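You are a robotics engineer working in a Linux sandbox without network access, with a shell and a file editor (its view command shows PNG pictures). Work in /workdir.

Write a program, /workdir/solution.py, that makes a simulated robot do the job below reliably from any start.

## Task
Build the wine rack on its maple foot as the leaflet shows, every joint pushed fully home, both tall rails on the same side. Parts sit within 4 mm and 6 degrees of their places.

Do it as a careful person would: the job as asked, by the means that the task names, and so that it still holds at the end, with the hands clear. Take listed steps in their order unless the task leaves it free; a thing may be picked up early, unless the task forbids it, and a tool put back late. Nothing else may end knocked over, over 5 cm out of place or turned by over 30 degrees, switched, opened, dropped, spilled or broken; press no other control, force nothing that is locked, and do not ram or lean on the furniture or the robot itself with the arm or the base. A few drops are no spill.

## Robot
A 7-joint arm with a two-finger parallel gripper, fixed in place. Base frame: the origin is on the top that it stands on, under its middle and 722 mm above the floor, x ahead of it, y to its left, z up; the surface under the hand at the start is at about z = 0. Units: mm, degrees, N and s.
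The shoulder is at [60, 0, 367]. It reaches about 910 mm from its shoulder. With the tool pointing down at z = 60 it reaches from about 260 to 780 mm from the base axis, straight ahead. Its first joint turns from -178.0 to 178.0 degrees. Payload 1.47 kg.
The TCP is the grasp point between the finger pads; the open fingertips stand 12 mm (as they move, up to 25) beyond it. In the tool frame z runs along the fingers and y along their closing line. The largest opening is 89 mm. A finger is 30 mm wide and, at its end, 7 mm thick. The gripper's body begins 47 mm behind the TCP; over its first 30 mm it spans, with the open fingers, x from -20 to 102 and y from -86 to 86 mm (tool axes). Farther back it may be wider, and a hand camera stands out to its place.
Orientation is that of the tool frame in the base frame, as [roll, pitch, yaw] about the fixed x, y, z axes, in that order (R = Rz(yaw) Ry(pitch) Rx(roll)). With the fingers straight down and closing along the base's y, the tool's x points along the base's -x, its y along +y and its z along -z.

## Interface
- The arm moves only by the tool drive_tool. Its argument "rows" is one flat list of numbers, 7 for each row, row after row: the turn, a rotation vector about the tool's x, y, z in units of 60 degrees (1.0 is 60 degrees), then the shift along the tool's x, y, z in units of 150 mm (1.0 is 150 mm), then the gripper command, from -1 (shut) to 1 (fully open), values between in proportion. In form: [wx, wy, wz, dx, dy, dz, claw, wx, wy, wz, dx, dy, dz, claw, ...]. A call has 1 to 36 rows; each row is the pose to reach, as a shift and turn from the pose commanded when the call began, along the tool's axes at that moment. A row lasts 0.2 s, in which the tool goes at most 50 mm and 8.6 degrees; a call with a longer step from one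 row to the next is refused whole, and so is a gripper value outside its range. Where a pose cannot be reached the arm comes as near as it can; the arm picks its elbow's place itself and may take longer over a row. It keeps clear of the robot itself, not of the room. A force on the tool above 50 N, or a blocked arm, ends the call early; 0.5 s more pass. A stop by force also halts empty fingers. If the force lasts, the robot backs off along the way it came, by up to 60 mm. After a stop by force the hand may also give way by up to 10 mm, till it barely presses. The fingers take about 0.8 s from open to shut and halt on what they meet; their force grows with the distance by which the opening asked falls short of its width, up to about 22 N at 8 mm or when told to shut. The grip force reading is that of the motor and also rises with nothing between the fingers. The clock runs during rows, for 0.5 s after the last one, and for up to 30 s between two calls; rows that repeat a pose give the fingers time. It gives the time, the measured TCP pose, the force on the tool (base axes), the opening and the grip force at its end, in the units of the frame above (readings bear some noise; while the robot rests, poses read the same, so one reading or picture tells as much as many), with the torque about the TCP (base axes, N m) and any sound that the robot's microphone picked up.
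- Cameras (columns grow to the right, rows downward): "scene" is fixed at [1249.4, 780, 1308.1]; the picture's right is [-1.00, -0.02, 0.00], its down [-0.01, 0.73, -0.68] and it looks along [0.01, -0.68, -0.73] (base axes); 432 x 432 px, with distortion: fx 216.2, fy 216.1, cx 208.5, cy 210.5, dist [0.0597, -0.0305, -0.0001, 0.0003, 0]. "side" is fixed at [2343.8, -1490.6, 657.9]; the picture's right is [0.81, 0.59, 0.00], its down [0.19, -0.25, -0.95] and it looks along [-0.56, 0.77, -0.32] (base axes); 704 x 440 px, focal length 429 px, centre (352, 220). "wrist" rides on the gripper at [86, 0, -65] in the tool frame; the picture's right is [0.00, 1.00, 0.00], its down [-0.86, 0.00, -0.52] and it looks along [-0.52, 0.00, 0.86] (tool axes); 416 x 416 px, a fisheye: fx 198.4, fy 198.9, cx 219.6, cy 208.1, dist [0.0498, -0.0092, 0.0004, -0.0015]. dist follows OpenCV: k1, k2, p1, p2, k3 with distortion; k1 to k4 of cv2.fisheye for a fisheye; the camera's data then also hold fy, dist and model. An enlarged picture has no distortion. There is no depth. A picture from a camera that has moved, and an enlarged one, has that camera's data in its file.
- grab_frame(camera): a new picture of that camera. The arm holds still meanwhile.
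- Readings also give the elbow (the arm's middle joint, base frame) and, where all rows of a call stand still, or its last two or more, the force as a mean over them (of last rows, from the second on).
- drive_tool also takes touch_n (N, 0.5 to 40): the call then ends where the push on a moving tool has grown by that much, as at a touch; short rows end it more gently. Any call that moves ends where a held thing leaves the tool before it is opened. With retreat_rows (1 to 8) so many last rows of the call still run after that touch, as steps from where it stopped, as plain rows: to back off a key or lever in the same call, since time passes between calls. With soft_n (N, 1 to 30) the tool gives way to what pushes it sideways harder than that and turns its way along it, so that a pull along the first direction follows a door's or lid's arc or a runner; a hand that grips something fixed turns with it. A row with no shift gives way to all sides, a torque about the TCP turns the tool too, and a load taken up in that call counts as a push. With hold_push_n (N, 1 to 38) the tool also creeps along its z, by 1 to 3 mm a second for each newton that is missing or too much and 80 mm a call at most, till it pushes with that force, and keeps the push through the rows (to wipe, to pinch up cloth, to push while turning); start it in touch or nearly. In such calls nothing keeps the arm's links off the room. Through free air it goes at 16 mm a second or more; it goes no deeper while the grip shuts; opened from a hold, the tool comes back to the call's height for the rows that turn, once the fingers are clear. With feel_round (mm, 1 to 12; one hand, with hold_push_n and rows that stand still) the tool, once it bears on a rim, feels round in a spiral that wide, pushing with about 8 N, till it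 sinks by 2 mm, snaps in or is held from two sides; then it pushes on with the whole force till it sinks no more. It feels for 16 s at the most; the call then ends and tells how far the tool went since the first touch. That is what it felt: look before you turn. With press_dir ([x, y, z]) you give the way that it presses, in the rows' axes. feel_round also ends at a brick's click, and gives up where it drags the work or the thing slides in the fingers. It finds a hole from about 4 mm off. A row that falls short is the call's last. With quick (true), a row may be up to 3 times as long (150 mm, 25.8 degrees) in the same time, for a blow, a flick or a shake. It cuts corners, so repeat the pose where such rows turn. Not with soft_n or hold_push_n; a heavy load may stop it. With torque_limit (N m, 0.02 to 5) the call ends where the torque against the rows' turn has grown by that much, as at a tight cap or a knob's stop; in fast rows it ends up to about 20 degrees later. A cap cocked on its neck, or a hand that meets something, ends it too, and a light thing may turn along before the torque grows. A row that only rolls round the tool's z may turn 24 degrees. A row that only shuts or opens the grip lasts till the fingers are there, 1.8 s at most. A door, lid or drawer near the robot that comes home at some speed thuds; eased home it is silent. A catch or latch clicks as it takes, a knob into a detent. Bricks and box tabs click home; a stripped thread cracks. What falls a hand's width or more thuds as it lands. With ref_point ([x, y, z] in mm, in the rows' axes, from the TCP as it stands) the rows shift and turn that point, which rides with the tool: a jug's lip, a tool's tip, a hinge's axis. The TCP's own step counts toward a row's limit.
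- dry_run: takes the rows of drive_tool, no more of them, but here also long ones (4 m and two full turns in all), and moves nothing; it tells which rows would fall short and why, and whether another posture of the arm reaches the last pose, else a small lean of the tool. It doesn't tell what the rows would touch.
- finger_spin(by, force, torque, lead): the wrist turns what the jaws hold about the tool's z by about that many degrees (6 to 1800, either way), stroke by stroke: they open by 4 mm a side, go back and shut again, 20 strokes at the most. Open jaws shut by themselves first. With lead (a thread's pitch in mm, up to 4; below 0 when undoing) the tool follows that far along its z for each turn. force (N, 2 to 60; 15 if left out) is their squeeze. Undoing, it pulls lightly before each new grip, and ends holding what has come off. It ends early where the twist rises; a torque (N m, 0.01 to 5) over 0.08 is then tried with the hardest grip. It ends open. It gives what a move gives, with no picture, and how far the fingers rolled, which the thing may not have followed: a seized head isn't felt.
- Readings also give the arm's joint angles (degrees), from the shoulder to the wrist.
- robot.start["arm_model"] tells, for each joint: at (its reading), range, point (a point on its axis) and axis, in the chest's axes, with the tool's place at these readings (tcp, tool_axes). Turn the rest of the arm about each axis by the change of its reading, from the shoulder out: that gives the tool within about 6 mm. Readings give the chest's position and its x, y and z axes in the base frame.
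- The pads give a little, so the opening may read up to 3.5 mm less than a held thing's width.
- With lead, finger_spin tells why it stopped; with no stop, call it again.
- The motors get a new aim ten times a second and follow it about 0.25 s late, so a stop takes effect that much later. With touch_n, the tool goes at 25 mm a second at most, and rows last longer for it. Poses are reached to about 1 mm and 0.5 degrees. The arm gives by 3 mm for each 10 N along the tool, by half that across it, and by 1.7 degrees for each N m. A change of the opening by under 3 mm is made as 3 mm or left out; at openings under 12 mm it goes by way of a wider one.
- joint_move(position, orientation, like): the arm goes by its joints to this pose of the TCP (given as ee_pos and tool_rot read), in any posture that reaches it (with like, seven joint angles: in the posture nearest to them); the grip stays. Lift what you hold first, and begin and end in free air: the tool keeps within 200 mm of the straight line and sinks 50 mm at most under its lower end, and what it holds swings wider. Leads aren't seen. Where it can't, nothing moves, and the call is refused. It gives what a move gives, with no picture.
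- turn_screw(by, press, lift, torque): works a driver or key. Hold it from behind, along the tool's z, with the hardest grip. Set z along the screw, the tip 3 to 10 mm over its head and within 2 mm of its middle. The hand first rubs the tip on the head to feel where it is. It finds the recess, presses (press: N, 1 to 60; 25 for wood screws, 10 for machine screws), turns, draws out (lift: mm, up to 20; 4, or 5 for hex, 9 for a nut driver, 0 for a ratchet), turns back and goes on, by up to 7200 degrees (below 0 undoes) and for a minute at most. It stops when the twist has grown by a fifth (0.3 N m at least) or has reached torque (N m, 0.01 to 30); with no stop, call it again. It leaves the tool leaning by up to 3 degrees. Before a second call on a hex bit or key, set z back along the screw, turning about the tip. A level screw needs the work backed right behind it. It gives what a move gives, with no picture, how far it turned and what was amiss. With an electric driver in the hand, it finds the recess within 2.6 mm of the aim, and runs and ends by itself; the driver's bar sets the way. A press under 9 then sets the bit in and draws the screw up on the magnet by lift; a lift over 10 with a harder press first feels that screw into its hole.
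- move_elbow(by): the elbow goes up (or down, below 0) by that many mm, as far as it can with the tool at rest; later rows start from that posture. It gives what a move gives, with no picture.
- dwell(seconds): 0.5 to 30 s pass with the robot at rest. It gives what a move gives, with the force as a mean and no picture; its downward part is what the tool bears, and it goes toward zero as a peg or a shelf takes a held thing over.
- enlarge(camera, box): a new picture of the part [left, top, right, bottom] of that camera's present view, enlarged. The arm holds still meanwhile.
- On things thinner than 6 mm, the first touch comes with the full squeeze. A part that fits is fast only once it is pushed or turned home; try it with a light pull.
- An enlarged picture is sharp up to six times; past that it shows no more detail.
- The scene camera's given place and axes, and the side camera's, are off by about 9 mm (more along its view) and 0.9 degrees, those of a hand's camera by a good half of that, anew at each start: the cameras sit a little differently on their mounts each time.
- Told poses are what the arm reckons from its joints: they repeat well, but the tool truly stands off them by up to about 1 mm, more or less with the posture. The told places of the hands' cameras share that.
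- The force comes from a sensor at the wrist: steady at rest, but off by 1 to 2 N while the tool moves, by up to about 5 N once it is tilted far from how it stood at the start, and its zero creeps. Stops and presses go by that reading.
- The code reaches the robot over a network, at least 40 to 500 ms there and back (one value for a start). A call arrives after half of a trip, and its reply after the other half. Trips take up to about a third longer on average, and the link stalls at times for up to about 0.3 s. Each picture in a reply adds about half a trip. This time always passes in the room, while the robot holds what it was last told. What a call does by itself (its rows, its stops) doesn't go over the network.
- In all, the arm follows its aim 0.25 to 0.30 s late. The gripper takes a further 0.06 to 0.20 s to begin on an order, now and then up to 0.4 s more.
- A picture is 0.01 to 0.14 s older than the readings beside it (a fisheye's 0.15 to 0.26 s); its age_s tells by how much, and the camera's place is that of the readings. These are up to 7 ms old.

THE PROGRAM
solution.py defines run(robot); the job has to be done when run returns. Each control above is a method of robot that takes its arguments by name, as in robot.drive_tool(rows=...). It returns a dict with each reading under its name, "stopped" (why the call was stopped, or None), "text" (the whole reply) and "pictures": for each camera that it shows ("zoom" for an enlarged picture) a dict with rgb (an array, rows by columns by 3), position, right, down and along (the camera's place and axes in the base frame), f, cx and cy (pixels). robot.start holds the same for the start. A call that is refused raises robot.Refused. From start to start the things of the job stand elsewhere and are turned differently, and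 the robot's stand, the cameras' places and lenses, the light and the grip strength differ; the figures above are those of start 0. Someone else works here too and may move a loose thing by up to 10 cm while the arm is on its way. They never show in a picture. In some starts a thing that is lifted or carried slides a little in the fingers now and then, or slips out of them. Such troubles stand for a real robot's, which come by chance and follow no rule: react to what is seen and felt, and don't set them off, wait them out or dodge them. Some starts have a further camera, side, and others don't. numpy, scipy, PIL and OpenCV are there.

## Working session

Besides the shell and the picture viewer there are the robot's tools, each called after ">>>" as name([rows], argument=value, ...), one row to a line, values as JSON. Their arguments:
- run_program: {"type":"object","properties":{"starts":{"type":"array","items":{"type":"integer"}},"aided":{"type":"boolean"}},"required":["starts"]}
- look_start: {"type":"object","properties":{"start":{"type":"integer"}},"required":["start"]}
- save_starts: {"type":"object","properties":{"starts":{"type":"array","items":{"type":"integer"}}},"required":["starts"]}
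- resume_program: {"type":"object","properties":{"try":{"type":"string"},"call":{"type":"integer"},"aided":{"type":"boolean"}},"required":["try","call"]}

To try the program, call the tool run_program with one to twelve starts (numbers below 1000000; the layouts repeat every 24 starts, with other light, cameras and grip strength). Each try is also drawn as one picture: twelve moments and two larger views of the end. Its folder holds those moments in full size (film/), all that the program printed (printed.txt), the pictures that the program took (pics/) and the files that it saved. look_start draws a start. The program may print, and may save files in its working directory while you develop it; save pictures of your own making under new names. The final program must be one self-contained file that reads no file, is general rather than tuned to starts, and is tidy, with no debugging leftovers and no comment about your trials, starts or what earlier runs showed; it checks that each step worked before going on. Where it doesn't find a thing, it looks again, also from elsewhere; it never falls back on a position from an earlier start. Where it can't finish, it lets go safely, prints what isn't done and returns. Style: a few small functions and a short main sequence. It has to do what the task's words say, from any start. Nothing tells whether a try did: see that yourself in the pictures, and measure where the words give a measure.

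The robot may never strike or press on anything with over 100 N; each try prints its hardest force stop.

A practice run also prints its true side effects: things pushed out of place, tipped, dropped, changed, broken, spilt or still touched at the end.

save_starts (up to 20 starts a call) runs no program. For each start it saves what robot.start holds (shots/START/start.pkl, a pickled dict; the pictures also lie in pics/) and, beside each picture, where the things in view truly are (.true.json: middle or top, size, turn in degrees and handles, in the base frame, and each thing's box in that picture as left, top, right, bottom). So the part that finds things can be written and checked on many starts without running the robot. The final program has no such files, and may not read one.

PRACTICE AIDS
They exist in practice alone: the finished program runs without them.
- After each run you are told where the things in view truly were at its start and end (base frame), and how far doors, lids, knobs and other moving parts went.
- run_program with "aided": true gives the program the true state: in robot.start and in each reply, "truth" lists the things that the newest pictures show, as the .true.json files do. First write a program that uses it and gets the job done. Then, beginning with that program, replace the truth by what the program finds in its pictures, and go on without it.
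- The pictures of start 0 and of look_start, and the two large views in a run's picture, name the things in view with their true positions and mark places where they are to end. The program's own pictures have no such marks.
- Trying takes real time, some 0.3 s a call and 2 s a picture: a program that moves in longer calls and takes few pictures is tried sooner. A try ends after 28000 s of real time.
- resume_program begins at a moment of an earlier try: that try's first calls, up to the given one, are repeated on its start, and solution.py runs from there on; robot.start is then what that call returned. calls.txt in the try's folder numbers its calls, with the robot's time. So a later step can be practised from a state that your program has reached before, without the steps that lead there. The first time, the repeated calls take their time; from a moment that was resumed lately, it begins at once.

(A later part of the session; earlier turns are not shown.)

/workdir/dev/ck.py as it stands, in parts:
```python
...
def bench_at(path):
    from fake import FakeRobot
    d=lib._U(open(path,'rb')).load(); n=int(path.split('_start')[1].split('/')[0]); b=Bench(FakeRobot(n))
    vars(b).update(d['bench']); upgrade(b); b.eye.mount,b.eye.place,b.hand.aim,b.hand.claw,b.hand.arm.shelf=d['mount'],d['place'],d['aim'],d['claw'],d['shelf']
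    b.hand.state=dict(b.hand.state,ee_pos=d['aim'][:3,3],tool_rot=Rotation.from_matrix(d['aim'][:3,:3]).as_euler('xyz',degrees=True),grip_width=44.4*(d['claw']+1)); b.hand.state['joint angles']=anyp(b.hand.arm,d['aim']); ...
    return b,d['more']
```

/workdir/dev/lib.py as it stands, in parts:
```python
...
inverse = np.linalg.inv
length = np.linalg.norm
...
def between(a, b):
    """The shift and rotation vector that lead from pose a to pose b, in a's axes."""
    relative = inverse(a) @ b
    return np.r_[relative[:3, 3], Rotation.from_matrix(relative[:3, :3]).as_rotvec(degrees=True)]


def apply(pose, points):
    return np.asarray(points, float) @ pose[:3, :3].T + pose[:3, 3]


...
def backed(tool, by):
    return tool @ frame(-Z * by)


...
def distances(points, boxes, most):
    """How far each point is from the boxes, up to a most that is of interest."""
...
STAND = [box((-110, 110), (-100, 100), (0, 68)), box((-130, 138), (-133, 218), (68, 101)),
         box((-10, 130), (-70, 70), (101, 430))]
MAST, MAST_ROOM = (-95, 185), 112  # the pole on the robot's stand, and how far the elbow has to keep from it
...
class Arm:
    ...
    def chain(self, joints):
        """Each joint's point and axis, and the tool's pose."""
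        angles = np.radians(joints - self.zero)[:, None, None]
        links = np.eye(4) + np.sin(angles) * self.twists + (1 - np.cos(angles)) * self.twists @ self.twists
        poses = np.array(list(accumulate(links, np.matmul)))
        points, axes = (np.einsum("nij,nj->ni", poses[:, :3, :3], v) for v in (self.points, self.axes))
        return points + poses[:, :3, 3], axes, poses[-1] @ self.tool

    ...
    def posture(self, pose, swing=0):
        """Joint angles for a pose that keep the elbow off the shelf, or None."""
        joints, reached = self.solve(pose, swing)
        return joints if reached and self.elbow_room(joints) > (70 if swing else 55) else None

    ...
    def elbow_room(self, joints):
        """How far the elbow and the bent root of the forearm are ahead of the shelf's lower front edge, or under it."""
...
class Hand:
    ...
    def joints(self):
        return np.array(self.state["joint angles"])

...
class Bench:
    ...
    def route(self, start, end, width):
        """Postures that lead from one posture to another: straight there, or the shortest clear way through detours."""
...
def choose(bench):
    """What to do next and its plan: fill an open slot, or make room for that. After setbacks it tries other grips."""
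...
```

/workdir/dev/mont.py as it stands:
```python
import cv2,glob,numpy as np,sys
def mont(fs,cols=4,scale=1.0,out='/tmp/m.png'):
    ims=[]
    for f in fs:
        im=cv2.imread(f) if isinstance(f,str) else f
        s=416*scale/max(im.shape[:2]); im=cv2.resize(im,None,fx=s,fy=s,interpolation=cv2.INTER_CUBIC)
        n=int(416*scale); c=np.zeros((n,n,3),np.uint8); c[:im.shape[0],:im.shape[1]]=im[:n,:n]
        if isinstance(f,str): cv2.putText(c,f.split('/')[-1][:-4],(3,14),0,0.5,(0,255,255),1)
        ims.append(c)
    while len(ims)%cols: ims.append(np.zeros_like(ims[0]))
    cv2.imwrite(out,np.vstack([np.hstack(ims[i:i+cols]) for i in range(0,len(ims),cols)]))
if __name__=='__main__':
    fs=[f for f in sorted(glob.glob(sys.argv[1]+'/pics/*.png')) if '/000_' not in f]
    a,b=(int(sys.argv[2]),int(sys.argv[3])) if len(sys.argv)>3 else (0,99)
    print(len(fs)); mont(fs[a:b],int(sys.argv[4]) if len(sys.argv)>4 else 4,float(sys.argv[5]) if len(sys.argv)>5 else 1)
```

View /workdir/runs/096_start3107/film.png

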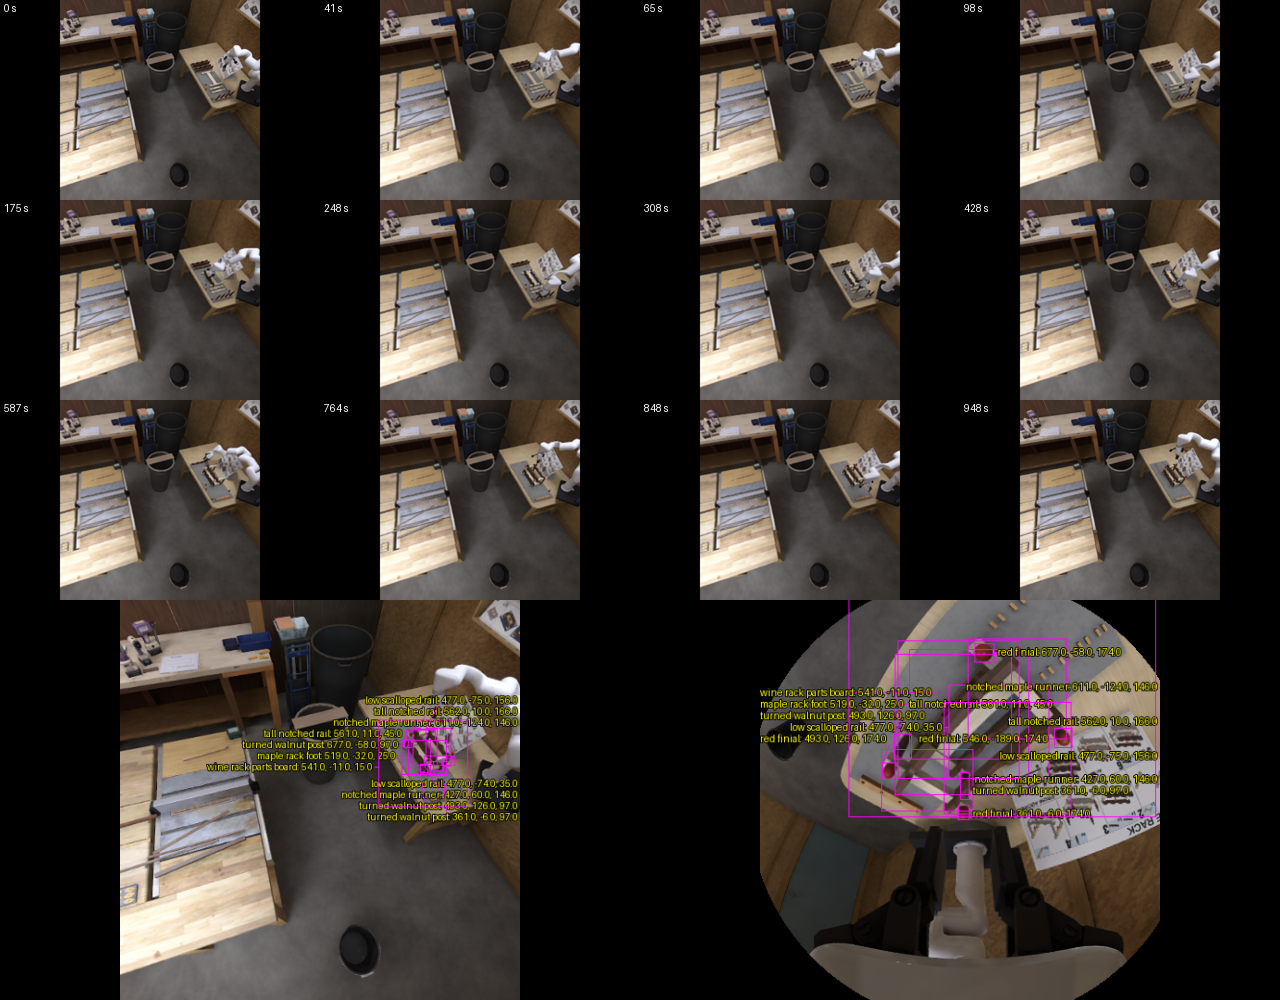

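```bash
cd /workdir; cat dev/p4_bench.py; cat dev/p1_robot.py
```

```text
# ---------------------------------------------------------------- the bench, and getting about over it

BOARD_TOP = 12
BOARD = box((-130, 190), (-400, 400), (-BOARD_TOP, 0))  # these are in the frame of the foot
SHELF_EDGE, INLAND = (-335, 0, 688), (50, 270, np.inf)
HOLDERS = [box((-97, 157), (351, 385), (0, 18))] + [box((x - 11, x + 11), (y - 15, y + 15), (0, 10))
                                                    for x, y in product((-50, 110), (-195, -251, -307, -363))]
SHEET, SHEET_LEAN = (420, 297), -27
BEHIND_BOARD = moved_boxes(frame([-162, 0, -BOARD_TOP], pitch=SHEET_LEAN),  # where the leaflet may lean
                           [box((-250, 0), (-360, 130), (0, 300)), box((-250, -45), (130, 250), (0, 320))])
UNSEEN = Shape("unseen things", [box((-130, 190), (-400, 400), (0, 165))])
TABLE = box((-1500, 1500), (-1500, 1500), (-50, 0))


def leaning(arm, pose, angle):
    """A tool pose with the fingers swung towards the robot."""
    return nudge([*pose[:3, 3], *angle * unit(np.cross(Z, pose[:3, 3] - arm.shoulder))]) @ shifted(pose, -pose[:3, 3])


def detours(arm, pose):
    """Poses above and round a pose."""
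    yield backed(pose, 60)
    for i, (x, y, z, lean) in enumerate(np.random.default_rng(0).uniform([-1, -1, 0, -1], 1, (70, 4))):
        yield shifted(leaning(arm, pose, 25 * lean), (60 + 3 * i) * np.array([x, y, 1.2 * z]))


class Bench:
    """The robot, and what it knows of the things in front of it."""

    def __init__(self, robot):
        self.hand = Hand(robot)
        self.eye = Eye(self.hand)
        self.foot, self.site, self.parts, self.leaflet = None, None, [], []
        self.held, self.hold, self.in_hand, self.sag, self.swings = None, None, None, 0, SWINGS
        self.steps, self.parked, self.setbacks = [], [], 0

    def set_site(self, foot):
        self.foot, self.site = Part(FOOT, foot), foot
        self.foot.fitted = True
        self.parts = [self.foot, Part(UNSEEN, foot)]
        self.eye.fixtures, self.leaflet = moved_boxes(foot, [BOARD] + HOLDERS), moved_boxes(foot, BEHIND_BOARD)
        self.hand.arm.shelf = foot @ frame(SHELF_EDGE)

    def floor(self, at):
        """The height of the board or the table at places."""
        return BOARD_TOP * (np.abs(apply(inverse(self.site @ BOARD[0]), at)) < BOARD[1])[..., :2].all(-1)

    def inward(self, at):
        """The shifts that bring places in from the table's edges, to where a thing that falls stays on it."""
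        local = apply(inverse(self.site), at)
        return (np.minimum(local, INLAND) - local) @ self.site[:3, :3].T

    def others(self, *skipped):
        return boxes_of(part for part in self.parts if part not in (self.held, *skipped) and part.shape is not UNSEEN)

    def obstacles(self, *skipped):
        fixtures = STAND + [TABLE] + self.eye.fixtures + self.leaflet
        return fixtures + boxes_of(part for part in self.parts if part not in (self.held, *skipped))

    @property
    def rack(self):
        return [part for part in self.parts if part.fitted]

    def open_slots(self):
        """The empty slots of the leaflet's first step that is not done."""
        return next(filter(None, ([slot for slot in step if not slot.part] for step in self.steps)), [])

    def loose(self, *shapes):
        return [part for part in self.parts if part.shape in shapes and not part.fitted]

    def bulk(self, width):
        """Points on the hand and its load; sag is how much lower than thought the load may hang."""
        load = [apply(self.in_hand, self.held.shape.skin - sag * Z) for sag in {0, self.sag} if self.held]
        return np.concatenate([BODY_SKIN, finger_skin(round(width)), *load])

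    def leg_is_clear(self, start, end, ends, width):
        """Whether the hand and its load stay clear on a move by the joints, more widely away from the route's ends."""
        points, obstacles, span, arm = self.bulk(width), self.obstacles(), np.abs(end - start), self.hand.arm
        elbow_margin = min(40, arm.elbow_room(self.hand.joints) - 3)
        for share in np.linspace(1, 0, int(span.max() / 3) + 3, endpoint=False) if span.any() else [1]:
            joints = start + share * (end - start)
            tool = arm.chain(joints)[2]
            margin = min(22, 2 + 0.15 * length(ends - tool[:3, 3], axis=1).min())
            if not clear(apply(tool, points), obstacles, margin) or arm.elbow_room(joints) < elbow_margin:
                return False
        return True

    def route(self, start, end, width):
        """Postures that lead from one posture to another: straight there, or the shortest clear way through detours."""
        arm, stops = self.hand.arm, [start, end]
        ends = np.array([arm.chain(joints)[2][:3, 3] for joints in stops])

        @lru_cache(maxsize=None)
        def passable(a, b):
            return self.leg_is_clear(stops[a], stops[b], ends, width)
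        if not passable(1, 1):
            return None
        if passable(0, 1):
            return [end]
        for origin in (start, end):
            for pose, swing in product(detours(arm, arm.chain(origin)[2]), {0, arm.swing_of(origin)}):
                if (joints := arm.posture(pose, swing)) is not None and self.leg_is_clear(joints, joints, ends, width):
                    stops.append(joints)
        places = np.array([[*arm.chain(joints)[2][:3, 3], *3 * joints] for joints in stops])
        costs = length(places[:, None] - places, axis=2) + 150
        if self.held:
            costs += 5 * length(self.inward(places[:, :3]), axis=1)
        for _ in range(600):
            before, path = dijkstra(costs, indices=0, return_predecessors=True)[1], [1]
            while path[0] > 0:
                path.insert(0, before[path[0]])
            if path[0] < 0:
                break
            blocked = next((leg for leg in zip(path, path[1:]) if not passable(*leg)), None)
            if not blocked:
                return [stops[i] for i in path[1:]]
            costs[blocked] = np.inf
        return None

    def go(self, goal, swing=0):
        """Goes to a goal if there is a clear way, and tells whether it did. Where the arm strays, it plans anew."""
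        hand, end, rolls = self.hand, self.hand.arm.posture(goal, swing), self.held and self.held.shape.turned
        for gently in (rolls, rolls, False, False):
            if end is None or not (stops := self.route(hand.joints, end, hand.width)):
                break
            if all(hand.swing(joints, goal if joints is end else None, gently) for joints in stops):
                return True
        return False

    def travel(self, *goals, swings=SWINGS):
        """Goes to the first of the goals that there is a clear way to, with the elbow up if that can be done."""
        if not any(self.go(goal, swing) for swing, goal in product(swings, goals)):
            raise Trouble("there is no clear way")

    def back_away(self):
        """Takes the hand out of a tight place by touch, the way that leaves it the most room."""
        hand, obstacles = self.hand, self.obstacles()
        points = apply(hand.pose, self.bulk(hand.width))

        def room(way):
            return sum(distances(points + far * way, obstacles, 20).sum() for far in (10, 25, 40, 60))
        if not clear(points, obstacles, 2):
            way = max([Z, -hand.pose[:3, 2], *unit(radials(45) + Z)], key=room)
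            log("back away", way)  # DEBUG
            hand.move(shifted(hand.aim, 60 * way), touch_n=8)

    def pass_by(self, pose):
        """Takes the load to a pose, or a little above it, if there is ample room. Tells whether it did."""
        hand, points, vias = self.hand, self.bulk(self.hand.width), []
        for up, angle in product((0, 20, 40), (0, 10, 20, 30)):
            via = raised(leaning(hand.arm, pose, angle), up)
            if clear(apply(via, points), self.obstacles(), 18) and (joints := hand.arm.posture(via)) is not None:
                if self.leg_is_clear(hand.joints, joints, np.array([hand.aim[:3, 3], via[:3, 3]]), hand.width):
                    return self.go(via)
                vias.append(via)
        return any(map(self.go, vias[:1]))

    def carry(self, goal, swing):
        """Brings the load to a goal. One that can roll keeps over the board, off the rack and the table's edge."""
        along = self.site[:3, 1]
        far = np.clip((self.hand.aim - goal)[:3, 3] @ along, -320, 320)
        for share in np.linspace(1, 0, round(abs(far) / 160), endpoint=False) if self.held.shape.turned else ():
            via = shifted(goal, share * far * along)
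            if (np.abs(apply(inverse(self.foot.pose), via[:3, 3])[:2]) > (RAIL_X + 10, BAR_Y + 30)).any():
                self.pass_by(via)
        there, self.sag = self.sag and self.go(goal, swing), 0
        if not there:
            self.travel(goal, swings=[swing])

    def viewpoints(self, target):
        """Tool poses that point the camera at a target, those with a free view first; other ones after each setback."""
        bearing, camera, poses = heading(target - self.hand.arm.shoulder), self.eye.place[:3, 3], []
        for pitch, turn in product((16, 0, -16, -32), np.roll([0, 45, -45, 90, -90], -(self.setbacks // 2))):
            pose = downward([0, 0, 0], bearing + turn, pitch)
            poses.append(shifted(pose, target - apply(pose, camera + 340 * unit(np.array([-0.28, 0, 1])))))
        return sorted(poses, key=lambda pose: hidden(apply(pose, camera), target[None] + 30 * Z, self.others())[0])


def sight_foot(bench, view, area):
    """The foot as a view shows it, with its x away from the robot, and the support for the less certain of its bars."""
    def support(pose):
        return min(refine(BAR, pose @ frame(y * Y), [view], np.zeros(6), (1,)).support for y in (-BAR_Y, BAR_Y))
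    matches = [match for lift in (-8, 0, 8) for match in by_edges(FOOT, [view], area, BOARD_TOP + lift, 3)]
    poses = [refine(FOOT, pose, [view], [8, 8, 8, 0.5, 0.5, 3]).pose for pose, score in matches if score > 0.3]
    pose = max(poses, key=support, default=area[0])
    return pose @ frame(yaw=180 * ((pose[:3, 3] - bench.hand.arm.shoulder) @ pose[:3, 0] < 0)), support(pose)


def find_foot(bench):
    """Looks round from where the hand is, moving only the wrist: it turns, and then also tilts to either side."""
    hand, first = bench.hand, bench.hand.joints
    for tilt, spin in product((0, -25, 25), (0, 80, 160, 240)):
        if tilt or spin:
            hand.swing(first + [0, 0, 0, 0, tilt, 0, -np.sign(first[6]) * spin])
        view = bench.eye.wide()
        pose, support = sight_foot(bench, view, around(view.camera[:3, 3], 480))
        log("foot", (tilt, spin), pose[:3, 3], support)  # DEBUG
        if support > 0.8:
            return frame([*pose[:2, 3], BOARD_TOP], heading(pose[:3, 0]))
    raise Trouble("the foot is not to be seen")


def unfolding(bench, turns):
    """Postures that bring the elbow out from under the shelf, stand the upper arm up and line up the joints."""
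    arm, now, front = bench.hand.arm, bench.hand.joints, heading(bench.site[:3, 0])
    points, axes, tool = arm.chain(now)
    idle = np.linalg.svd(np.c_[np.cross(axes, tool[:3, 3] - points), axes].T)[2][-1]

    def postures(swing, lift, turn):
        swung, bend = now + swing * idle, np.array([0, 0, 0, -1, 0, 1, 0])
        turned = np.r_[np.clip(swung[0] + turn, front - 165, 165), swung[1:]]
        return np.array([now, swung + lift * bend, turned + lift * bend, turned + 15 * bend,
                         [turned[0], 0, front - turned[0], 103, 0, 77, now[6]], [front, 12, 0, 103, 0, 65, 0]])

    def danger(joints):
        tool = arm.chain(joints)[2]
        rooms = (arm.elbow_room(joints), (inverse(arm.shelf) @ tool)[0, 3] / 2 + 20, tool[2, 3] - 235)
        return np.exp(-np.array(rooms) / 10).sum()

    def cost(path):
        dangers = [danger(joints) for a, b in zip(path, path[1:]) for joints in np.linspace(a, b, 6)]
        return sum(dangers) + np.abs(path[2] - now).sum() / 3000
    return min((postures(*way) for way in product((0, 25, -25), (0, 6), turns)), key=cost)[1:]


def unfold(bench):
    hand = bench.hand
    for turns in ((0, 15, -15, 30, -30, 45, 60, 75), (0, 15, -15), (0,)):
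        if all(np.abs(joints - hand.joints).max() < 1 or hand.swing(joints) for joints in unfolding(bench, turns)):
            return
    raise Trouble("the arm cannot unfold")


def calibrate(bench):
    """Finds how the camera sits on the hand, and the foot's exact place, from several views of the foot."""
    guess, eye, sightings = bench.foot.pose, bench.eye, []
    for turn, x, y in ((-80, 40, 0), (0, 0, -60), (80, 60, -20), (0, 60, 40)):
        yaw = heading(guess[:3, 3] - bench.hand.arm.shoulder) + turn
        bench.travel(*(downward(apply(guess, [x + out, y, 205]), yaw) for out in (0, 40, 80)))
        view = eye.wide()
        pose = sight_foot(bench, view, around(guess[:3, 3], 130))[0]
        views = [eye.close(apply(pose, [[-115, y, 26], [115, y, 26]])) for y in (-BAR_Y, BAR_Y)]
        pose, support, _ = refine(FOOT, pose, views, [3, 3, 3, 1, 1, 1], (2, 1, 1))
        log("sighting", between(guess, pose), support)  # DEBUG
        if support > 0.85:
            sightings.append((view.camera, inverse(view.camera) @ pose))
    if len(sightings) < 3:
        raise Trouble("the foot could not be measured")

    def foot(x):
        return guess @ frame([x[6], x[7], 0], x[8])

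    def misfit(x):
        gaps = [between(foot(x), camera @ nudge(x[:6]) @ seen) * [1, 1, 1, 2, 2, 4] for camera, seen in sightings]
        return np.r_[np.ravel(gaps), x[:3] / 20, x[3:6] / 3]
    fit = least_squares(misfit, np.zeros(9))
    log("mount", fit.x[:6], "foot", foot(fit.x)[:3, 3], heading(foot(fit.x)[:3, 0]), "worst", np.abs(fit.fun).max())  # DEBUG
    eye.mount = nudge(fit.x[:6])
    bench.set_site(foot(fit.x))


# ---------------------------------------------------------------- the robot

PAD_HALF = 15
SWINGS = (0, -28, 28, -42, 42)  # how the elbow may be tilted aside, the best first
STAND = [box((-110, 110), (-100, 100), (0, 68)), box((-130, 138), (-133, 218), (68, 101)),
         box((-10, 130), (-70, 70), (101, 430))]
MAST, MAST_ROOM = (-95, 185), 112  # the pole on the robot's stand, and how far the elbow has to keep from it
PALM = [box((-22, 22), (-52, 52), (-60, -45)), box((-38, 38), (-52, 52), (-150, -60)),
        box((-58, -32), (-22, 22), (-122, -80)), box((-45, 45), (-45, 45), (-290, -150))]
CAMERA_MOUNT = [box((72, 108), (-15, 15), (-100, -55)), box((38, 90), (-15, 15), (-135, -95))]


def fingertip(width):
    """How far the fingers stand beyond the TCP at an opening."""
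    return 24.5 - 12.5 * (width / 89) ** 2.7


@lru_cache(maxsize=None)
def finger_boxes(width):
    tip, boxes = fingertip(width), []
    for half, thick, z in ((PAD_HALF, 7, (tip - 10, tip)), (16, 13, (tip - 38, tip - 10)),
                           (14, 28, (tip - 55, tip - 38)), (14, 47, (-90, tip - 55))):
        boxes += [box((-half, half), (side * width / 2, side * (width / 2 + thick)), z) for side in (-1, 1)]
    return boxes


@lru_cache(maxsize=None)
def finger_skin(width):
    return skin(finger_boxes(width), 8)


BODY_SKIN = skin(PALM + CAMERA_MOUNT, 14)


class Arm:
    """Kinematics. Postures keep the elbow ahead of the shoulder or low, away from what is behind the robot."""

    def __init__(self, start):
        model = start["arm_model"]
        chest, tool = np.eye(4), np.eye(4)
        chest[:3, :3], chest[:3, 3] = np.transpose(start["chest axes"]), start["chest position"]
        tool[:3, :3], tool[:3, 3] = Rotation.from_matrix(np.transpose(model["tool_axes"])).as_matrix(), model["tcp"]
        self.zero, self.tool = np.array(model["at"]), chest @ tool
        self.points, self.axes = apply(chest, model["point"]), unit(np.array(model["axis"]) @ chest[:3, :3].T)
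        self.twists = np.zeros((7, 4, 4))
        self.twists[:, :3, :3] = np.cross(np.eye(3), self.axes[:, None])
        self.twists[:, :3, 3] = np.cross(self.points, self.axes)
        self.low, self.high = np.array(model["range"]).T + [[12], [-12]]
        self.low[[1, 2, 3, 5]], self.high[2] = (-12, -120, 30, -45), 120  # no elbow far back or stretched out
        self.shoulder, self.shelf = self.points[1], frame([0, 0, 700])

    def chain(self, joints):
        """Each joint's point and axis, and the tool's pose."""
        angles = np.radians(joints - self.zero)[:, None, None]
        links = np.eye(4) + np.sin(angles) * self.twists + (1 - np.cos(angles)) * self.twists @ self.twists
        poses = np.array(list(accumulate(links, np.matmul)))
        points, axes = (np.einsum("nij,nj->ni", poses[:, :3, :3], v) for v in (self.points, self.axes))
        return points + poses[:, :3, 3], axes, poses[-1] @ self.tool

    def solve(self, pose, swing):
        """Joint angles that come nearest to a pose with the elbow's axis tilted by swing, and whether they reach it."""
        bearing = heading(apply(pose, [0, 0, -230]) - self.shoulder)
        twist, third = np.clip(wrap(bearing - heading(pose[:3, 1]) - 90), -150, 150), 80 * np.sign(swing)
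        joints = np.array([bearing - third, 25, third, 110, 0, 60, twist])
        for _ in range(20):
            points, axes, tool = self.chain(joints)
            miss = np.r_[pose[:3, 3] - tool[:3, 3], 200 * cv2.Rodrigues(pose[:3, :3] @ tool[:3, :3].T)[0].ravel()]
            slopes = np.radians(np.c_[np.cross(axes, tool[:3, 3] - points), 200 * axes])
            tilting = np.cross(axes, axes[3])[:, 2] * (np.arange(7) < 3) if swing else np.eye(7)[2]
            tilt = np.degrees(axes[3, 2]) if swing else joints[2]
            rows = np.vstack([slopes.T, 0.03 * tilting, 0.005 * np.eye(7)[4], 0.02 * np.eye(7)])
            step = np.linalg.solve(rows.T @ rows, rows[:8].T @ np.r_[miss, 0.03 * (swing - tilt), -0.005 * joints[4]])
            last, joints = joints, np.clip(joints + step * min(1, 25 / np.abs(step).max()), self.low, self.high)
            if np.abs(joints - last).max() < 0.2:
                break
        return joints, length(miss) < 1

    def posture(self, pose, swing=0):
        """Joint angles for a pose that keep the elbow off the shelf, or None."""
        joints, reached = self.solve(pose, swing)
        return joints if reached and self.elbow_room(joints) > (70 if swing else 55) else None

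    def hops(self, start, end):
        """Postures on the way to an end, so close that moving the joints or the tool evenly comes to the same."""
        halfway, span = (start + end) / 2, np.abs(end - start).max()
        first, middle, last = (self.chain(joints)[2] for joints in (start, halfway, end))
        roll, pitch, yaw = angles_of(first) + wrap(angles_of(last) - angles_of(first)) / 2
        gap = between(middle, frame((first + last)[:3, 3] / 2, yaw, pitch, roll))
        if span < 15 or (span < 120 and length(gap[:3]) < 14 and length(gap[3:]) < 4):
            return [end]
        return self.hops(start, halfway) + self.hops(halfway, end)

    def swing_of(self, joints):
        tilt = np.degrees(self.chain(joints)[1][3, 2])
        return min(SWINGS, key=lambda swing: abs(swing - tilt))

    def elbow_room(self, joints):
        """How far the elbow and the bent root of the forearm are ahead of the shelf's lower front edge, or under it."""
        points, axes, _ = self.chain(joints)
        if length(points[3, :2] - MAST) < MAST_ROOM:
            return 0
        root = points[4] + axes[4] * ((points[3] - points[4]) @ axes[4] + 40)
        corners = [points[3] + 45 * axes[3], points[3] - 90 * axes[3], root + 20 * axes[4] - 85 * axes[3], root]
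        ahead, _, above = apply(inverse(self.shelf), corners).T
        return np.hypot(np.maximum(ahead, 0), np.minimum(above, 0)).min()


class Hand:
    """The robot's controls in terms of absolute poses; aim is the pose that was commanded last."""

    def __init__(self, robot):
        self.robot, self.state, self.arm = robot, robot.start, Arm(robot.start)
        self.aim, self.claw = self.pose, 1.0

    @property
    def pose(self):
        roll, pitch, yaw = self.state["tool_rot"]
        return frame(self.state["ee_pos"], yaw, pitch, roll)

    @property
    def joints(self):
        return np.array(self.state["joint angles"])

    @property
    def width(self):
        return self.state["grip_width"]

    @property
    def force(self):
        return np.array(self.state["ft_force"])

    def drive(self, poses, **options):
        """One row for each pose. Tells whether the call was stopped."""
        steps = [between(self.aim, pose) for pose in poses]
        rows = [float(v) for step in steps for v in (*step[3:] / 60, *step[:3] / 150, self.claw)]
        self.state = self.robot.drive_tool(rows=rows, **options)
        self.aim = self.pose if self.state["stopped"] else poses[-1]
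        return bool(self.state["stopped"])

    def move(self, *goals, pace=30.0, rest=0, **options):
        """Straight lines through the goals. Tells whether the tool was stopped on the way."""
        poses = [self.aim]
        for goal in goals:
            start, step = poses[-1], between(poses[-1], goal)
            count = int(np.ceil(max(length(step[:3]) / pace, length(step[3:]) / 6, 1)))
            poses += [start @ nudge(step * i / count) for i in range(1, count + 1)]
        poses = poses[1:] + [poses[-1]] * rest
        return any(self.drive(poses[i:i + 36], **options) for i in range(0, len(poses), 36))

    def rest(self):
        self.state = self.robot.dwell(seconds=0.5)

    def grip(self, width):
        self.claw = float(np.clip(width / 44.4 - 1, -1, 1))
        self.drive([self.aim] * 5)

    def hop(self, joints, pose, gently):
        """Gentle moves are made by rows, but only where the elbow has room to stray and the wrist is well bent."""
        arm, ends = self.arm, (self.joints, joints)
        if gently and all(arm.elbow_room(end) > 90 and not arm.swing_of(end) and end[5] > 20 for end in ends):
            self.move(pose, pace=18)
            log("gentle", (self.joints - joints).round(), self.arm.elbow_room(joints), self.arm.elbow_room(self.joints))  # DEBUG
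        else:
            self.state = self.robot.joint_move(position=pose[:3, 3].tolist(), orientation=angles_of(pose).tolist(),
                                               like=joints.tolist())
            self.aim = self.pose if self.state["stopped"] else pose
        if self.state["stopped"]:
            raise Trouble(f"the arm was stopped on its way: {self.state['stopped']}")

    def swing(self, end, goal=None, gently=False):
        """Goes to a posture, in which goal is the tool's exact pose. Tells whether it got there without straying."""
        for joints in self.arm.hops(self.joints, end):
            last = joints is end and goal is not None
            try:
                self.hop(joints, goal if last else self.arm.chain(joints)[2], gently)
            except self.robot.Refused:
                log("REFUSED", self.joints.round(), joints.round())  # DEBUG
                return False
            if not last and np.abs(self.joints - joints).max() > 20:
                log("strayed", gently, self.joints.round(), joints.round())  # DEBUG
                return False
        return True
```

```bash
cd /workdir; sed -n '/76[0-9]\.[0-9]/,/80[0-9]\.[0-9]/p' runs/096_start3107/calls.txt | cut -c1-260 | head -40; ls runs/096_start3107 | head -30; cat dev/ck.py; cat dev/p9_debug.py; ls runs/096_start3107/pics | tail -5
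```

```text
448 760.0 s drive_tool
449 761.0 s drive_tool
450 763.0 s drive_tool
451 764.5 s drive_tool
452 765.7 s dwell
453 766.0 s enlarge
454 778.0 s drive_tool
455 782.1 s joint_move
456 783.5 s joint_move
457 784.9 s joint_move
458 786.6 s joint_move
459 787.9 s joint_move
460 789.2 s joint_move
461 790.5 s joint_move
462 793.1 s joint_move
463 794.4 s dwell
464 797.9 s joint_move
465 799.5 s joint_move
466 801.3 s joint_move
0099.2_fit.pkl
0099.2_survey.pkl
0140.2_inspect.pkl
0158.2_measure.pkl
0183.1_fit.pkl
0183.1_verify.pkl
0190.8_inspect.pkl
0207.7_measure.pkl
0230.2_fit.pkl
0230.2_verify.pkl
0242.5_inspect.pkl
0264.1_measure.pkl
0280.4_fit.pkl
0280.4_verify.pkl
0295.1_inspect.pkl
0311.6_measure.pkl
0328.8_fit.pkl
0328.8_verify.pkl
0338.4_inspect.pkl
0355.4_measure.pkl
0371.7_fit.pkl
0371.7_verify.pkl
0385.1_inspect.pkl
0402.0_measure.pkl
0417.5_fit.pkl
0417.5_verify.pkl
0428.9_inspect.pkl
0449.3_measure.pkl
0465.2_fit.pkl
0465.2_verify.pkl
import sys,glob,time; sys.path.insert(0,'/workdir/dev')
from lib import *
import lib, dbg
from mont import mont
lib.log=lambda *a: print(*[round(x, 2) if isinstance(x, float) else x for x in a])
def anyp(arm,p): return next((j for s in SWINGS if (j:=arm.posture(p,s)) is not None),arm.solve(p,0)[0])
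def ck(path):
    d=lib._U(open(path,'rb')).load(); run=path.rsplit('/',1)[0]
    fs=[f for f in sorted(glob.glob(run+'/pics/*.png'),key=lambda f:int(f.split('/')[-1].split('_')[0])) if '/000_' not in f and ('wrist' in f or 'zoom' in f)]
    vs=[]
    if 'PATH =' in open(run+'/solution.py').read(): fs=fs[1+('zoom' in fs[0]):]
    for x in d['more'].get('views',[]):
        v=View.__new__(View); v.__dict__.update(x); v.file=fs[v.n]; v.rgb=cv2.imread(v.file)[:,:,::-1].copy(); v.image=cv2.GaussianBlur(v.rgb.astype(np.float32),(0,0),0.7); vs.append(v)
    return d,vs
def cks(run,tag): return sorted(glob.glob(f'/workdir/runs/{run}/*_{tag}.pkl'))
def overlay(v,items,k=2,others=()):
    im=cv2.resize(np.ascontiguousarray(v.rgb[:,:,::-1]),None,fx=k,fy=k,interpolation=cv2.INTER_CUBIC)
    for sh,p in items:
        pts=apply(p,sh.outline(apply(inverse(p),v.camera[:3,3]),p[2,:3])[0]); pts=pts[v.shows(pts,others)]
        for a in v.project(pts): cv2.circle(im,tuple(int(round(((x+.5)*k-.5)*16)) for x in a),14,(0,255,0),-1,shift=4)
    return im
def bench_at(path):
    from fake import FakeRobot
    d=lib._U(open(path,'rb')).load(); n=int(path.split('_start')[1].split('/')[0]); b=Bench(FakeRobot(n))
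    vars(b).update(d['bench']); upgrade(b); b.eye.mount,b.eye.place,b.hand.aim,b.hand.claw,b.hand.arm.shelf=d['mount'],d['place'],d['aim'],d['claw'],d['shelf']
    b.hand.state=dict(b.hand.state,ee_pos=d['aim'][:3,3],tool_rot=Rotation.from_matrix(d['aim'][:3,:3]).as_euler('xyz',degrees=True),grip_width=44.4*(d['claw']+1)); b.hand.state['joint angles']=anyp(b.hand.arm,d['aim']); b.swings=SWINGS; b.eye.fixtures=moved_boxes(b.site,[BOARD]+HOLDERS); b.leaflet=b.leaflet or moved_boxes(b.site,BEHIND_BOARD)
    return b,d['more']
import pickle as _pk, io as _io  # DEBUG
np.set_printoptions(precision=2, suppress=True, linewidth=220)  # DEBUG
def log(*a):  # DEBUG
    with open("log.txt", "a") as f: print(*[round(x, 2) if isinstance(x, float) else x for x in a], file=f)  # DEBUG
_G = dict(TALL=TALL, LOW=LOW, RUNNER=RUNNER, FOOT=FOOT, POST=POST, FINIAL=FINIAL, BAR=BAR, UNSEEN=UNSEEN, Part=Part, Slot=Slot, View=View, Hold=Hold, Access=Access)  # DEBUG
class _P(_pk.Pickler):  # DEBUG
    def persistent_id(s, o): return next((k for k, v in _G.items() if v is o), None)  # DEBUG
class _U(_pk.Unpickler):  # DEBUG
    def persistent_load(s, k): return _G[k]  # DEBUG
_view, _count = Eye.view, [-1]  # DEBUG
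def _counted(self, picture):  # DEBUG
    v = _view(self, picture); v.n = _count[0]; _count[0] += 1; v.tool = self.hand.pose; v.told = told_pose(picture); return v  # DEBUG
Eye.view = _counted  # DEBUG
def save(b, tag, **more):  # DEBUG
    if "views" in more: more["views"] = [{**vars(v), "image": None} for v in more["views"]]  # DEBUG
    d = dict(bench={k: v for k, v in vars(b).items() if k not in ("hand", "eye")}, mount=b.eye.mount, place=b.eye.place, aim=b.hand.aim, claw=b.hand.claw, shelf=b.hand.arm.shelf, more=more)  # DEBUG
    with open(f"{b.hand.state['time']:06.1f}_{tag}.pkl", "wb") as f: _P(f).dump(d)  # DEBUG
def upgrade(b):  # DEBUG
    if 'slots' in vars(b): s = b.slots or sum(leaflet_steps(b.foot), []); b.steps = [s[:2], s[2:6], s[6:8], s[8:10], s[10:]]; del b.slots  # DEBUG
def load(robot, path):  # DEBUG
    d = _U(open(path, "rb")).load(); robot.start["pictures"] = robot.grab_frame(camera="wrist")["pictures"]; b = Bench(robot)  # DEBUG
    vars(b).update(d["bench"]); b.swings = SWINGS; upgrade(b); b.eye.mount, b.eye.place, b.hand.aim, b.hand.claw, b.hand.arm.shelf = d["mount"], d["place"], d["aim"], d["claw"], d["shelf"]  # DEBUG
    b.eye.fixtures = moved_boxes(b.site, [BOARD] + HOLDERS); b.leaflet = b.leaflet or moved_boxes(b.site, BEHIND_BOARD)  # DEBUG
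    return b, d["more"]  # DEBUG

_KEYS = {"stopped", "time", "ee_pos", "tool_rot", "ft_force", "moment", "grip_width", "finger_force", "joint angles", "elbow", "chest position", "chest axes", "text", "pictures", "arm_model", "stops so far", "truth", "mean force", "joints allow a turn about the tool's z of"}  # DEBUG
def _watch(self, name, value):  # DEBUG
    object.__setattr__(self, name, value)  # DEBUG
    if name == "state" and (odd := {k: v for k, v in value.items() if k not in _KEYS and not k.startswith("stopped in row")}): log("NOTE", value["time"], np.round(value["joint angles"]), str(odd)[:150])  # DEBUG
Hand.__setattr__ = _watch  # DEBUG
586_zoom.png
587_zoom.json
587_zoom.png
595_zoom.json
595_zoom.png
```

```bash
cd /workdir/dev; export OMP_NUM_THREADS=1 OPENBLAS_NUM_THREADS=1; ls ../runs/096_start3107/*_fit.pkl | tail -5; cat > t69.py <<'E'
from ck import *
b,_=bench_at(sorted(glob.glob('/workdir/runs/096_start3107/076*_fit.pkl'))[0])
arm=b.hand.arm
j=np.array([-125,49,115,151,-38,78,-142.])
pts,axes,tool=arm.chain(j)
print('base frame'); print(pts.round()); print(axes.round(2)); print(tool.round(2))
print('site'); print(apply(inverse(b.site),pts).round()); print(apply(inverse(b.site),tool[:3,3]))
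print('elbow room',arm.elbow_room(j), 'mast',length(pts[3,:2]-MAST))
print('leaflet',[(between(b.site,m).round(),h) for m,h in b.leaflet])
for s in np.linspace(0,1,11):
    p=pts[3]+(pts[5]-pts[3])*s
    print(s.round(1),p.round(),apply(inverse(b.site),p).round(),distances(p[None],b.leaflet,300).round(),distances(p[None],STAND,300).round())
a,plan=choose(b)
part,hold,taking,leaving=plan
goal=backed(taking.tool,taking.back); end=arm.posture(goal,taking.swing); print(taking[1:4],end.round(), b.hand.joints.round())
r=b.route(b.hand.joints,end,40); print(np.round(r))
E
python -W ignore t69.py
```

```text
../runs/096_start3107/0634.0_fit.pkl
../runs/096_start3107/0680.0_fit.pkl
../runs/096_start3107/0720.5_fit.pkl
../runs/096_start3107/0765.7_fit.pkl
../runs/096_start3107/0847.5_fit.pkl
base frame
[[  60.    0.  367.]
 [  60.    0.  367.]
 [ -67. -181.  559.]
 [ -20. -196.  576.]
 [ 305. -103.  479.]
 [ 305. -103.  479.]
 [ 346.  -66.  369.]]
[[ 0.    0.    1.  ]
 [ 0.82 -0.57  0.  ]
 [-0.43 -0.62  0.66]
 [-0.01  0.73  0.68]
 [ 0.82  0.4  -0.42]
 [-0.36  0.92  0.17]
 [-0.27  0.07 -0.96]]
[[ -0.92   0.27  -0.27 305.04]
 [  0.26   0.96   0.07 -55.3 ]
 [  0.28  -0.    -0.96 224.84]
 [  0.     0.     0.     1.  ]]
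site
[[-306.  348.  355.]
 [-306.  348.  355.]
 [-524.  309.  547.]
 [-501.  265.  564.]
 [-205.  103.  467.]
 [-205.  103.  467.]
 [-150.  100.  357.]]
[-171.06  136.42  212.84]
elbow room 93.21748884735348 mast 388.8795010570293
leaflet [(array([-400.,  -81.,   70.,   -4.,  -27.,  -16.]), array([130. , 220. , 153.5]))]
0.0 [ -20. -196.  576.] [-501.  265.  564.] [300.] [193.]
0.1 [  13. -187.  566.] [-471.  249.  554.] [300.] [180.]
0.2 [  45. -178.  557.] [-442.  233.  545.] [300.] [166.]
0.3 [  78. -168.  547.] [-412.  216.  535.] [300.] [153.]
0.4 [ 110. -159.  537.] [-382.  200.  525.] [286.] [139.]
0.5 [ 143. -150.  527.] [-353.  184.  515.] [264.] [126.]
0.6 [ 175. -140.  518.] [-323.  168.  506.] [246.] [121.]
0.7 [ 207. -131.  508.] [-294.  152.  496.] [232.] [126.]
0.8 [ 240. -122.  498.] [-264.  135.  486.] [223.] [139.]
0.9 [ 272. -112.  488.] [-234.  119.  476.] [219.] [159.]
1.0 [ 305. -103.  479.] [-205.  103.  467.] [220.] [184.]
(40, 55, 42) [ -92.   44.   86.  168.  -61.   48. -109.] [-18.  23.  -0. 100.  -6.  66. -30.]
[[ -19.   25.   -0.   84.   -5.  100.  -35.]
 [-125.   52.  115.  151.  -40.   80. -141.]
 [ -92.   44.   86.  168.  -61.   48. -109.]]
```

```bash
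cd /workdir; ls runs/096_start3107/film; ls runs/096_start3107/pics | grep -v zoom | tail -20; grep -n "leaflet" dev/p5_survey.py; cat dev/p5_survey.py | sed -n '95,180p'
```

```text
00_0s.png
01_41s.png
02_65s.png
03_98s.png
04_175s.png
05_248s.png
06_308s.png
07_428s.png
08_587s.png
09_764s.png
10_848s.png
11_948s.png
071_wrist.json
071_wrist.png
076_wrist.json
076_wrist.png
080_wrist.json
080_wrist.png
522_wrist.json
522_wrist.png
525_wrist.json
525_wrist.png
531_wrist.json
531_wrist.png
537_wrist.json
537_wrist.png
543_wrist.json
543_wrist.png
546_wrist.json
546_wrist.png
550_wrist.json
550_wrist.png
96:    others = STAND + bench.leaflet + bench.others()
147:def locate_leaflet(bench, views):
148:    """Finds the leaflet as a leaning sheet that is white along the inside of its border and not along the outside."""
161:    log("leaflet", between(bench.site, poses[scores.argmax()]), scores.max(), len(signs))  # DEBUG
164:        bench.leaflet = moved_boxes(poses[scores.argmax()], [box((-250, 10), (-half, half), (0, height))])
177:    locate_leaflet(bench, views)
    likely, volume = tinted.sum(0) > 1, np.zeros(grid.shape[:-1])
    others = STAND + bench.leaflet + bench.others()
    alike = STAND + moved_boxes(bench.site, HOLDERS) + boxes_of(part for part in bench.parts if part.shape.hue is hue)
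    points, votes, seen = grid[likely], np.zeros(likely.sum()), 1
    for view, match in zip(views, tinted[:, likely]):
        eye, shown = view.camera[:3, 3], view.shows(points, others)
        beyond = 5 * points[shown] - 4 * eye
        telling = hidden(eye, beyond, moved_boxes(bench.site, [SEARCHED])) & ~hidden(eye, beyond, alike)
        votes[shown] += np.where(match[shown], telling, -2)
        seen = seen + shown
    volume[likely] = np.maximum(votes / seen, 0)
    return volume


def identify(bench, views):
    """Finds the loose parts anew in the views: first where they were or are expected, then by their colour."""
    known, bench.parts = bench.loose(*KIT), bench.rack
    sightings = [(part.shape, best_fit(part.shape, [part.pose], views, bench.others(), 0.5)) for part in known]
    sightings += expected_sightings(bench, views)
    admit(bench, sightings, 0.75)
    corner = bench.site @ SEARCHED[0] @ frame(-SEARCHED[1])
    grid = apply(corner, VOXEL * np.moveaxis(np.indices(VOXELS), 0, -1))
    ratios = np.array(list(colour_ratios(bench, views, grid)))
    for shape in KIT:
        if count := missing(bench, shape):
            for middle, angles in by_colour(shape, colour_volume(bench, views, ratios, grid, shape.hue), count + 2):
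                poses = guesses(bench, shape, apply(corner, middle), angles + Z * heading(corner[:3, 0]))
                sightings.append((shape, best_fit(shape, poses, views, bench.others())))
                log("  fit", sightings[-1][1].support, between(bench.site, sightings[-1][1].pose))  # DEBUG
            admit(bench, sightings, 0.75)
    admit(bench, sightings, 0.6)


def locate_rack(bench, views):
    """Follows the rack if it has been pushed. All its parts have a say, as a runner looks like a bar of the foot."""
    foot = bench.foot.pose

    def fit(part, at, slack):
        move = at @ inverse(foot)
        others = moved_boxes(move, boxes_of(other for other in bench.rack if other is not part))
        return refine(part.shape, move @ part.pose, views, slack, others=others)
    starts = [foot] + [pose @ frame(yaw=180 * (pose[:3, 0] @ foot[:3, 0] < 0))
                       for pose, _ in by_edges(FOOT, views, around(foot[:3, 3], 110), BOARD_TOP, 5)]
    poses = [fit(bench.foot, pose, [3, 3, 0, 0, 0, 1]).pose for pose in starts]
    supports = [np.mean([fit(part, pose, [1, 1, 0, 0, 0, 0]).support for part in bench.rack]) for pose in poses]
    pose = poses[np.argmax(supports)]
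    log("rack", between(foot, pose), np.array(supports))  # DEBUG
    if max(supports) > 0.65 and length(between(foot, pose)) > 2:
        for part in bench.rack:
            part.pose = pose @ inverse(foot) @ part.pose


def locate_leaflet(bench, views):
    """Finds the leaflet as a leaning sheet that is white along the inside of its border and not along the outside."""
    def border(out):
        corners = np.array([[0, y * (SHEET[0] / 2 + out), SHEET[1] / 2 + z * (SHEET[1] / 2 + out)]
                            for y, z in ((-1, -1), (1, -1), (1, 1), (-1, 1), (-1, -1))])
        return np.concatenate([spaced(a, b, 30) for a, b in zip(corners, corners[1:])])
    borders = [border(out) for out in (-20, -6, 6, 20)]
    signs = np.concatenate([np.full(len(points), sign) for points, sign in zip(borders, (1, 1, -1, -1))])
    poses = [bench.site @ frame([x, y, -BOARD_TOP], yaw, SHEET_LEAN)
             for x, y, yaw in product(range(-280, -130, 10), range(-200, 100, 10), range(-24, 25, 4))]
    grid = np.array([apply(pose, np.concatenate(borders)) for pose in poses])
    grid[..., 2] = np.maximum(grid[..., 2], 1)
    scores = sum((np.sign(ratios[..., 1] - 0.9) * view.shows(grid, STAND)) @ signs
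                 for view, ratios in zip(views, colour_ratios(bench, views, grid)))
    log("leaflet", between(bench.site, poses[scores.argmax()]), scores.max(), len(signs))  # DEBUG
    if scores.max() > 1.2 * len(signs):
        half, height = SHEET[0] / 2 + 10, SHEET[1] + 10
        bench.leaflet = moved_boxes(poses[scores.argmax()], [box((-250, 10), (-half, half), (0, height))])


def survey(bench):
    """Looks over the board from several sides."""
    views = []
    for x, y in STATIONS:
        bench.travel(*bench.viewpoints(apply(bench.site, [x, y, 0])))
        if bench.hand.claw < 1:
            bench.hand.grip(89)
        views.append(bench.eye.wide())
    save(bench, 'survey', views=views)  # DEBUG
    locate_rack(bench, views)
    locate_leaflet(bench, views)
    identify(bench, views)
```

```bash
cd /workdir; ls runs/096_start3107/pics | head -8; for d in runs/*_start*; do n=${d##*start}; if [ $((n%24)) = 11 ] && [ -f $d/pics/000_side.png ]; then echo $d; fi; done | head; ls shots | tr '\n' ' '; python - <<'E'
import cv2,numpy as np
a=cv2.imread('/workdir/runs/096_start3107/film/09_764s.png'); print(a.shape)
b=cv2.imread('/workdir/runs/096_start3107/film/00_0s.png')
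h=a.shape[0]
cv2.imwrite('/tmp/a.png',np.hstack([cv2.resize(x[:h*2//3,h//2:],None,fx=3,fy=3,interpolation=cv2.INTER_CUBIC) for x in (b,a)]))
E
```

```text
000_scene.json
000_scene.png
000_side.json
000_side.png
000_wrist.json
000_wrist.png
002_wrist.json
002_wrist.png
runs/060_start11
runs/075_start2411
runs/085_start3011
runs/088_start3035
runs/090_start3059
runs/095_start3083
runs/096_start3107
0 1 10 1000 1001 11 12 13 14 15 16 17 18 19 2 20 21 22 23 24 25 26 27 28 29 3 30 3057 3081 31 3105 3129 3153 3177 32 3201 3225 3249 3273 33 34 35 36 37 38 39 4 40 41 42 43 44 45 46 47 48 49 5 50 51 52 53 54 55 56 57 58 59 6 60 61 62 63 64 65 66 67 68 69 7 70 71 72 73 74 75 76 77 78 79 8 80 81 82 83 84 85 86 9 (400, 640, 3)
```

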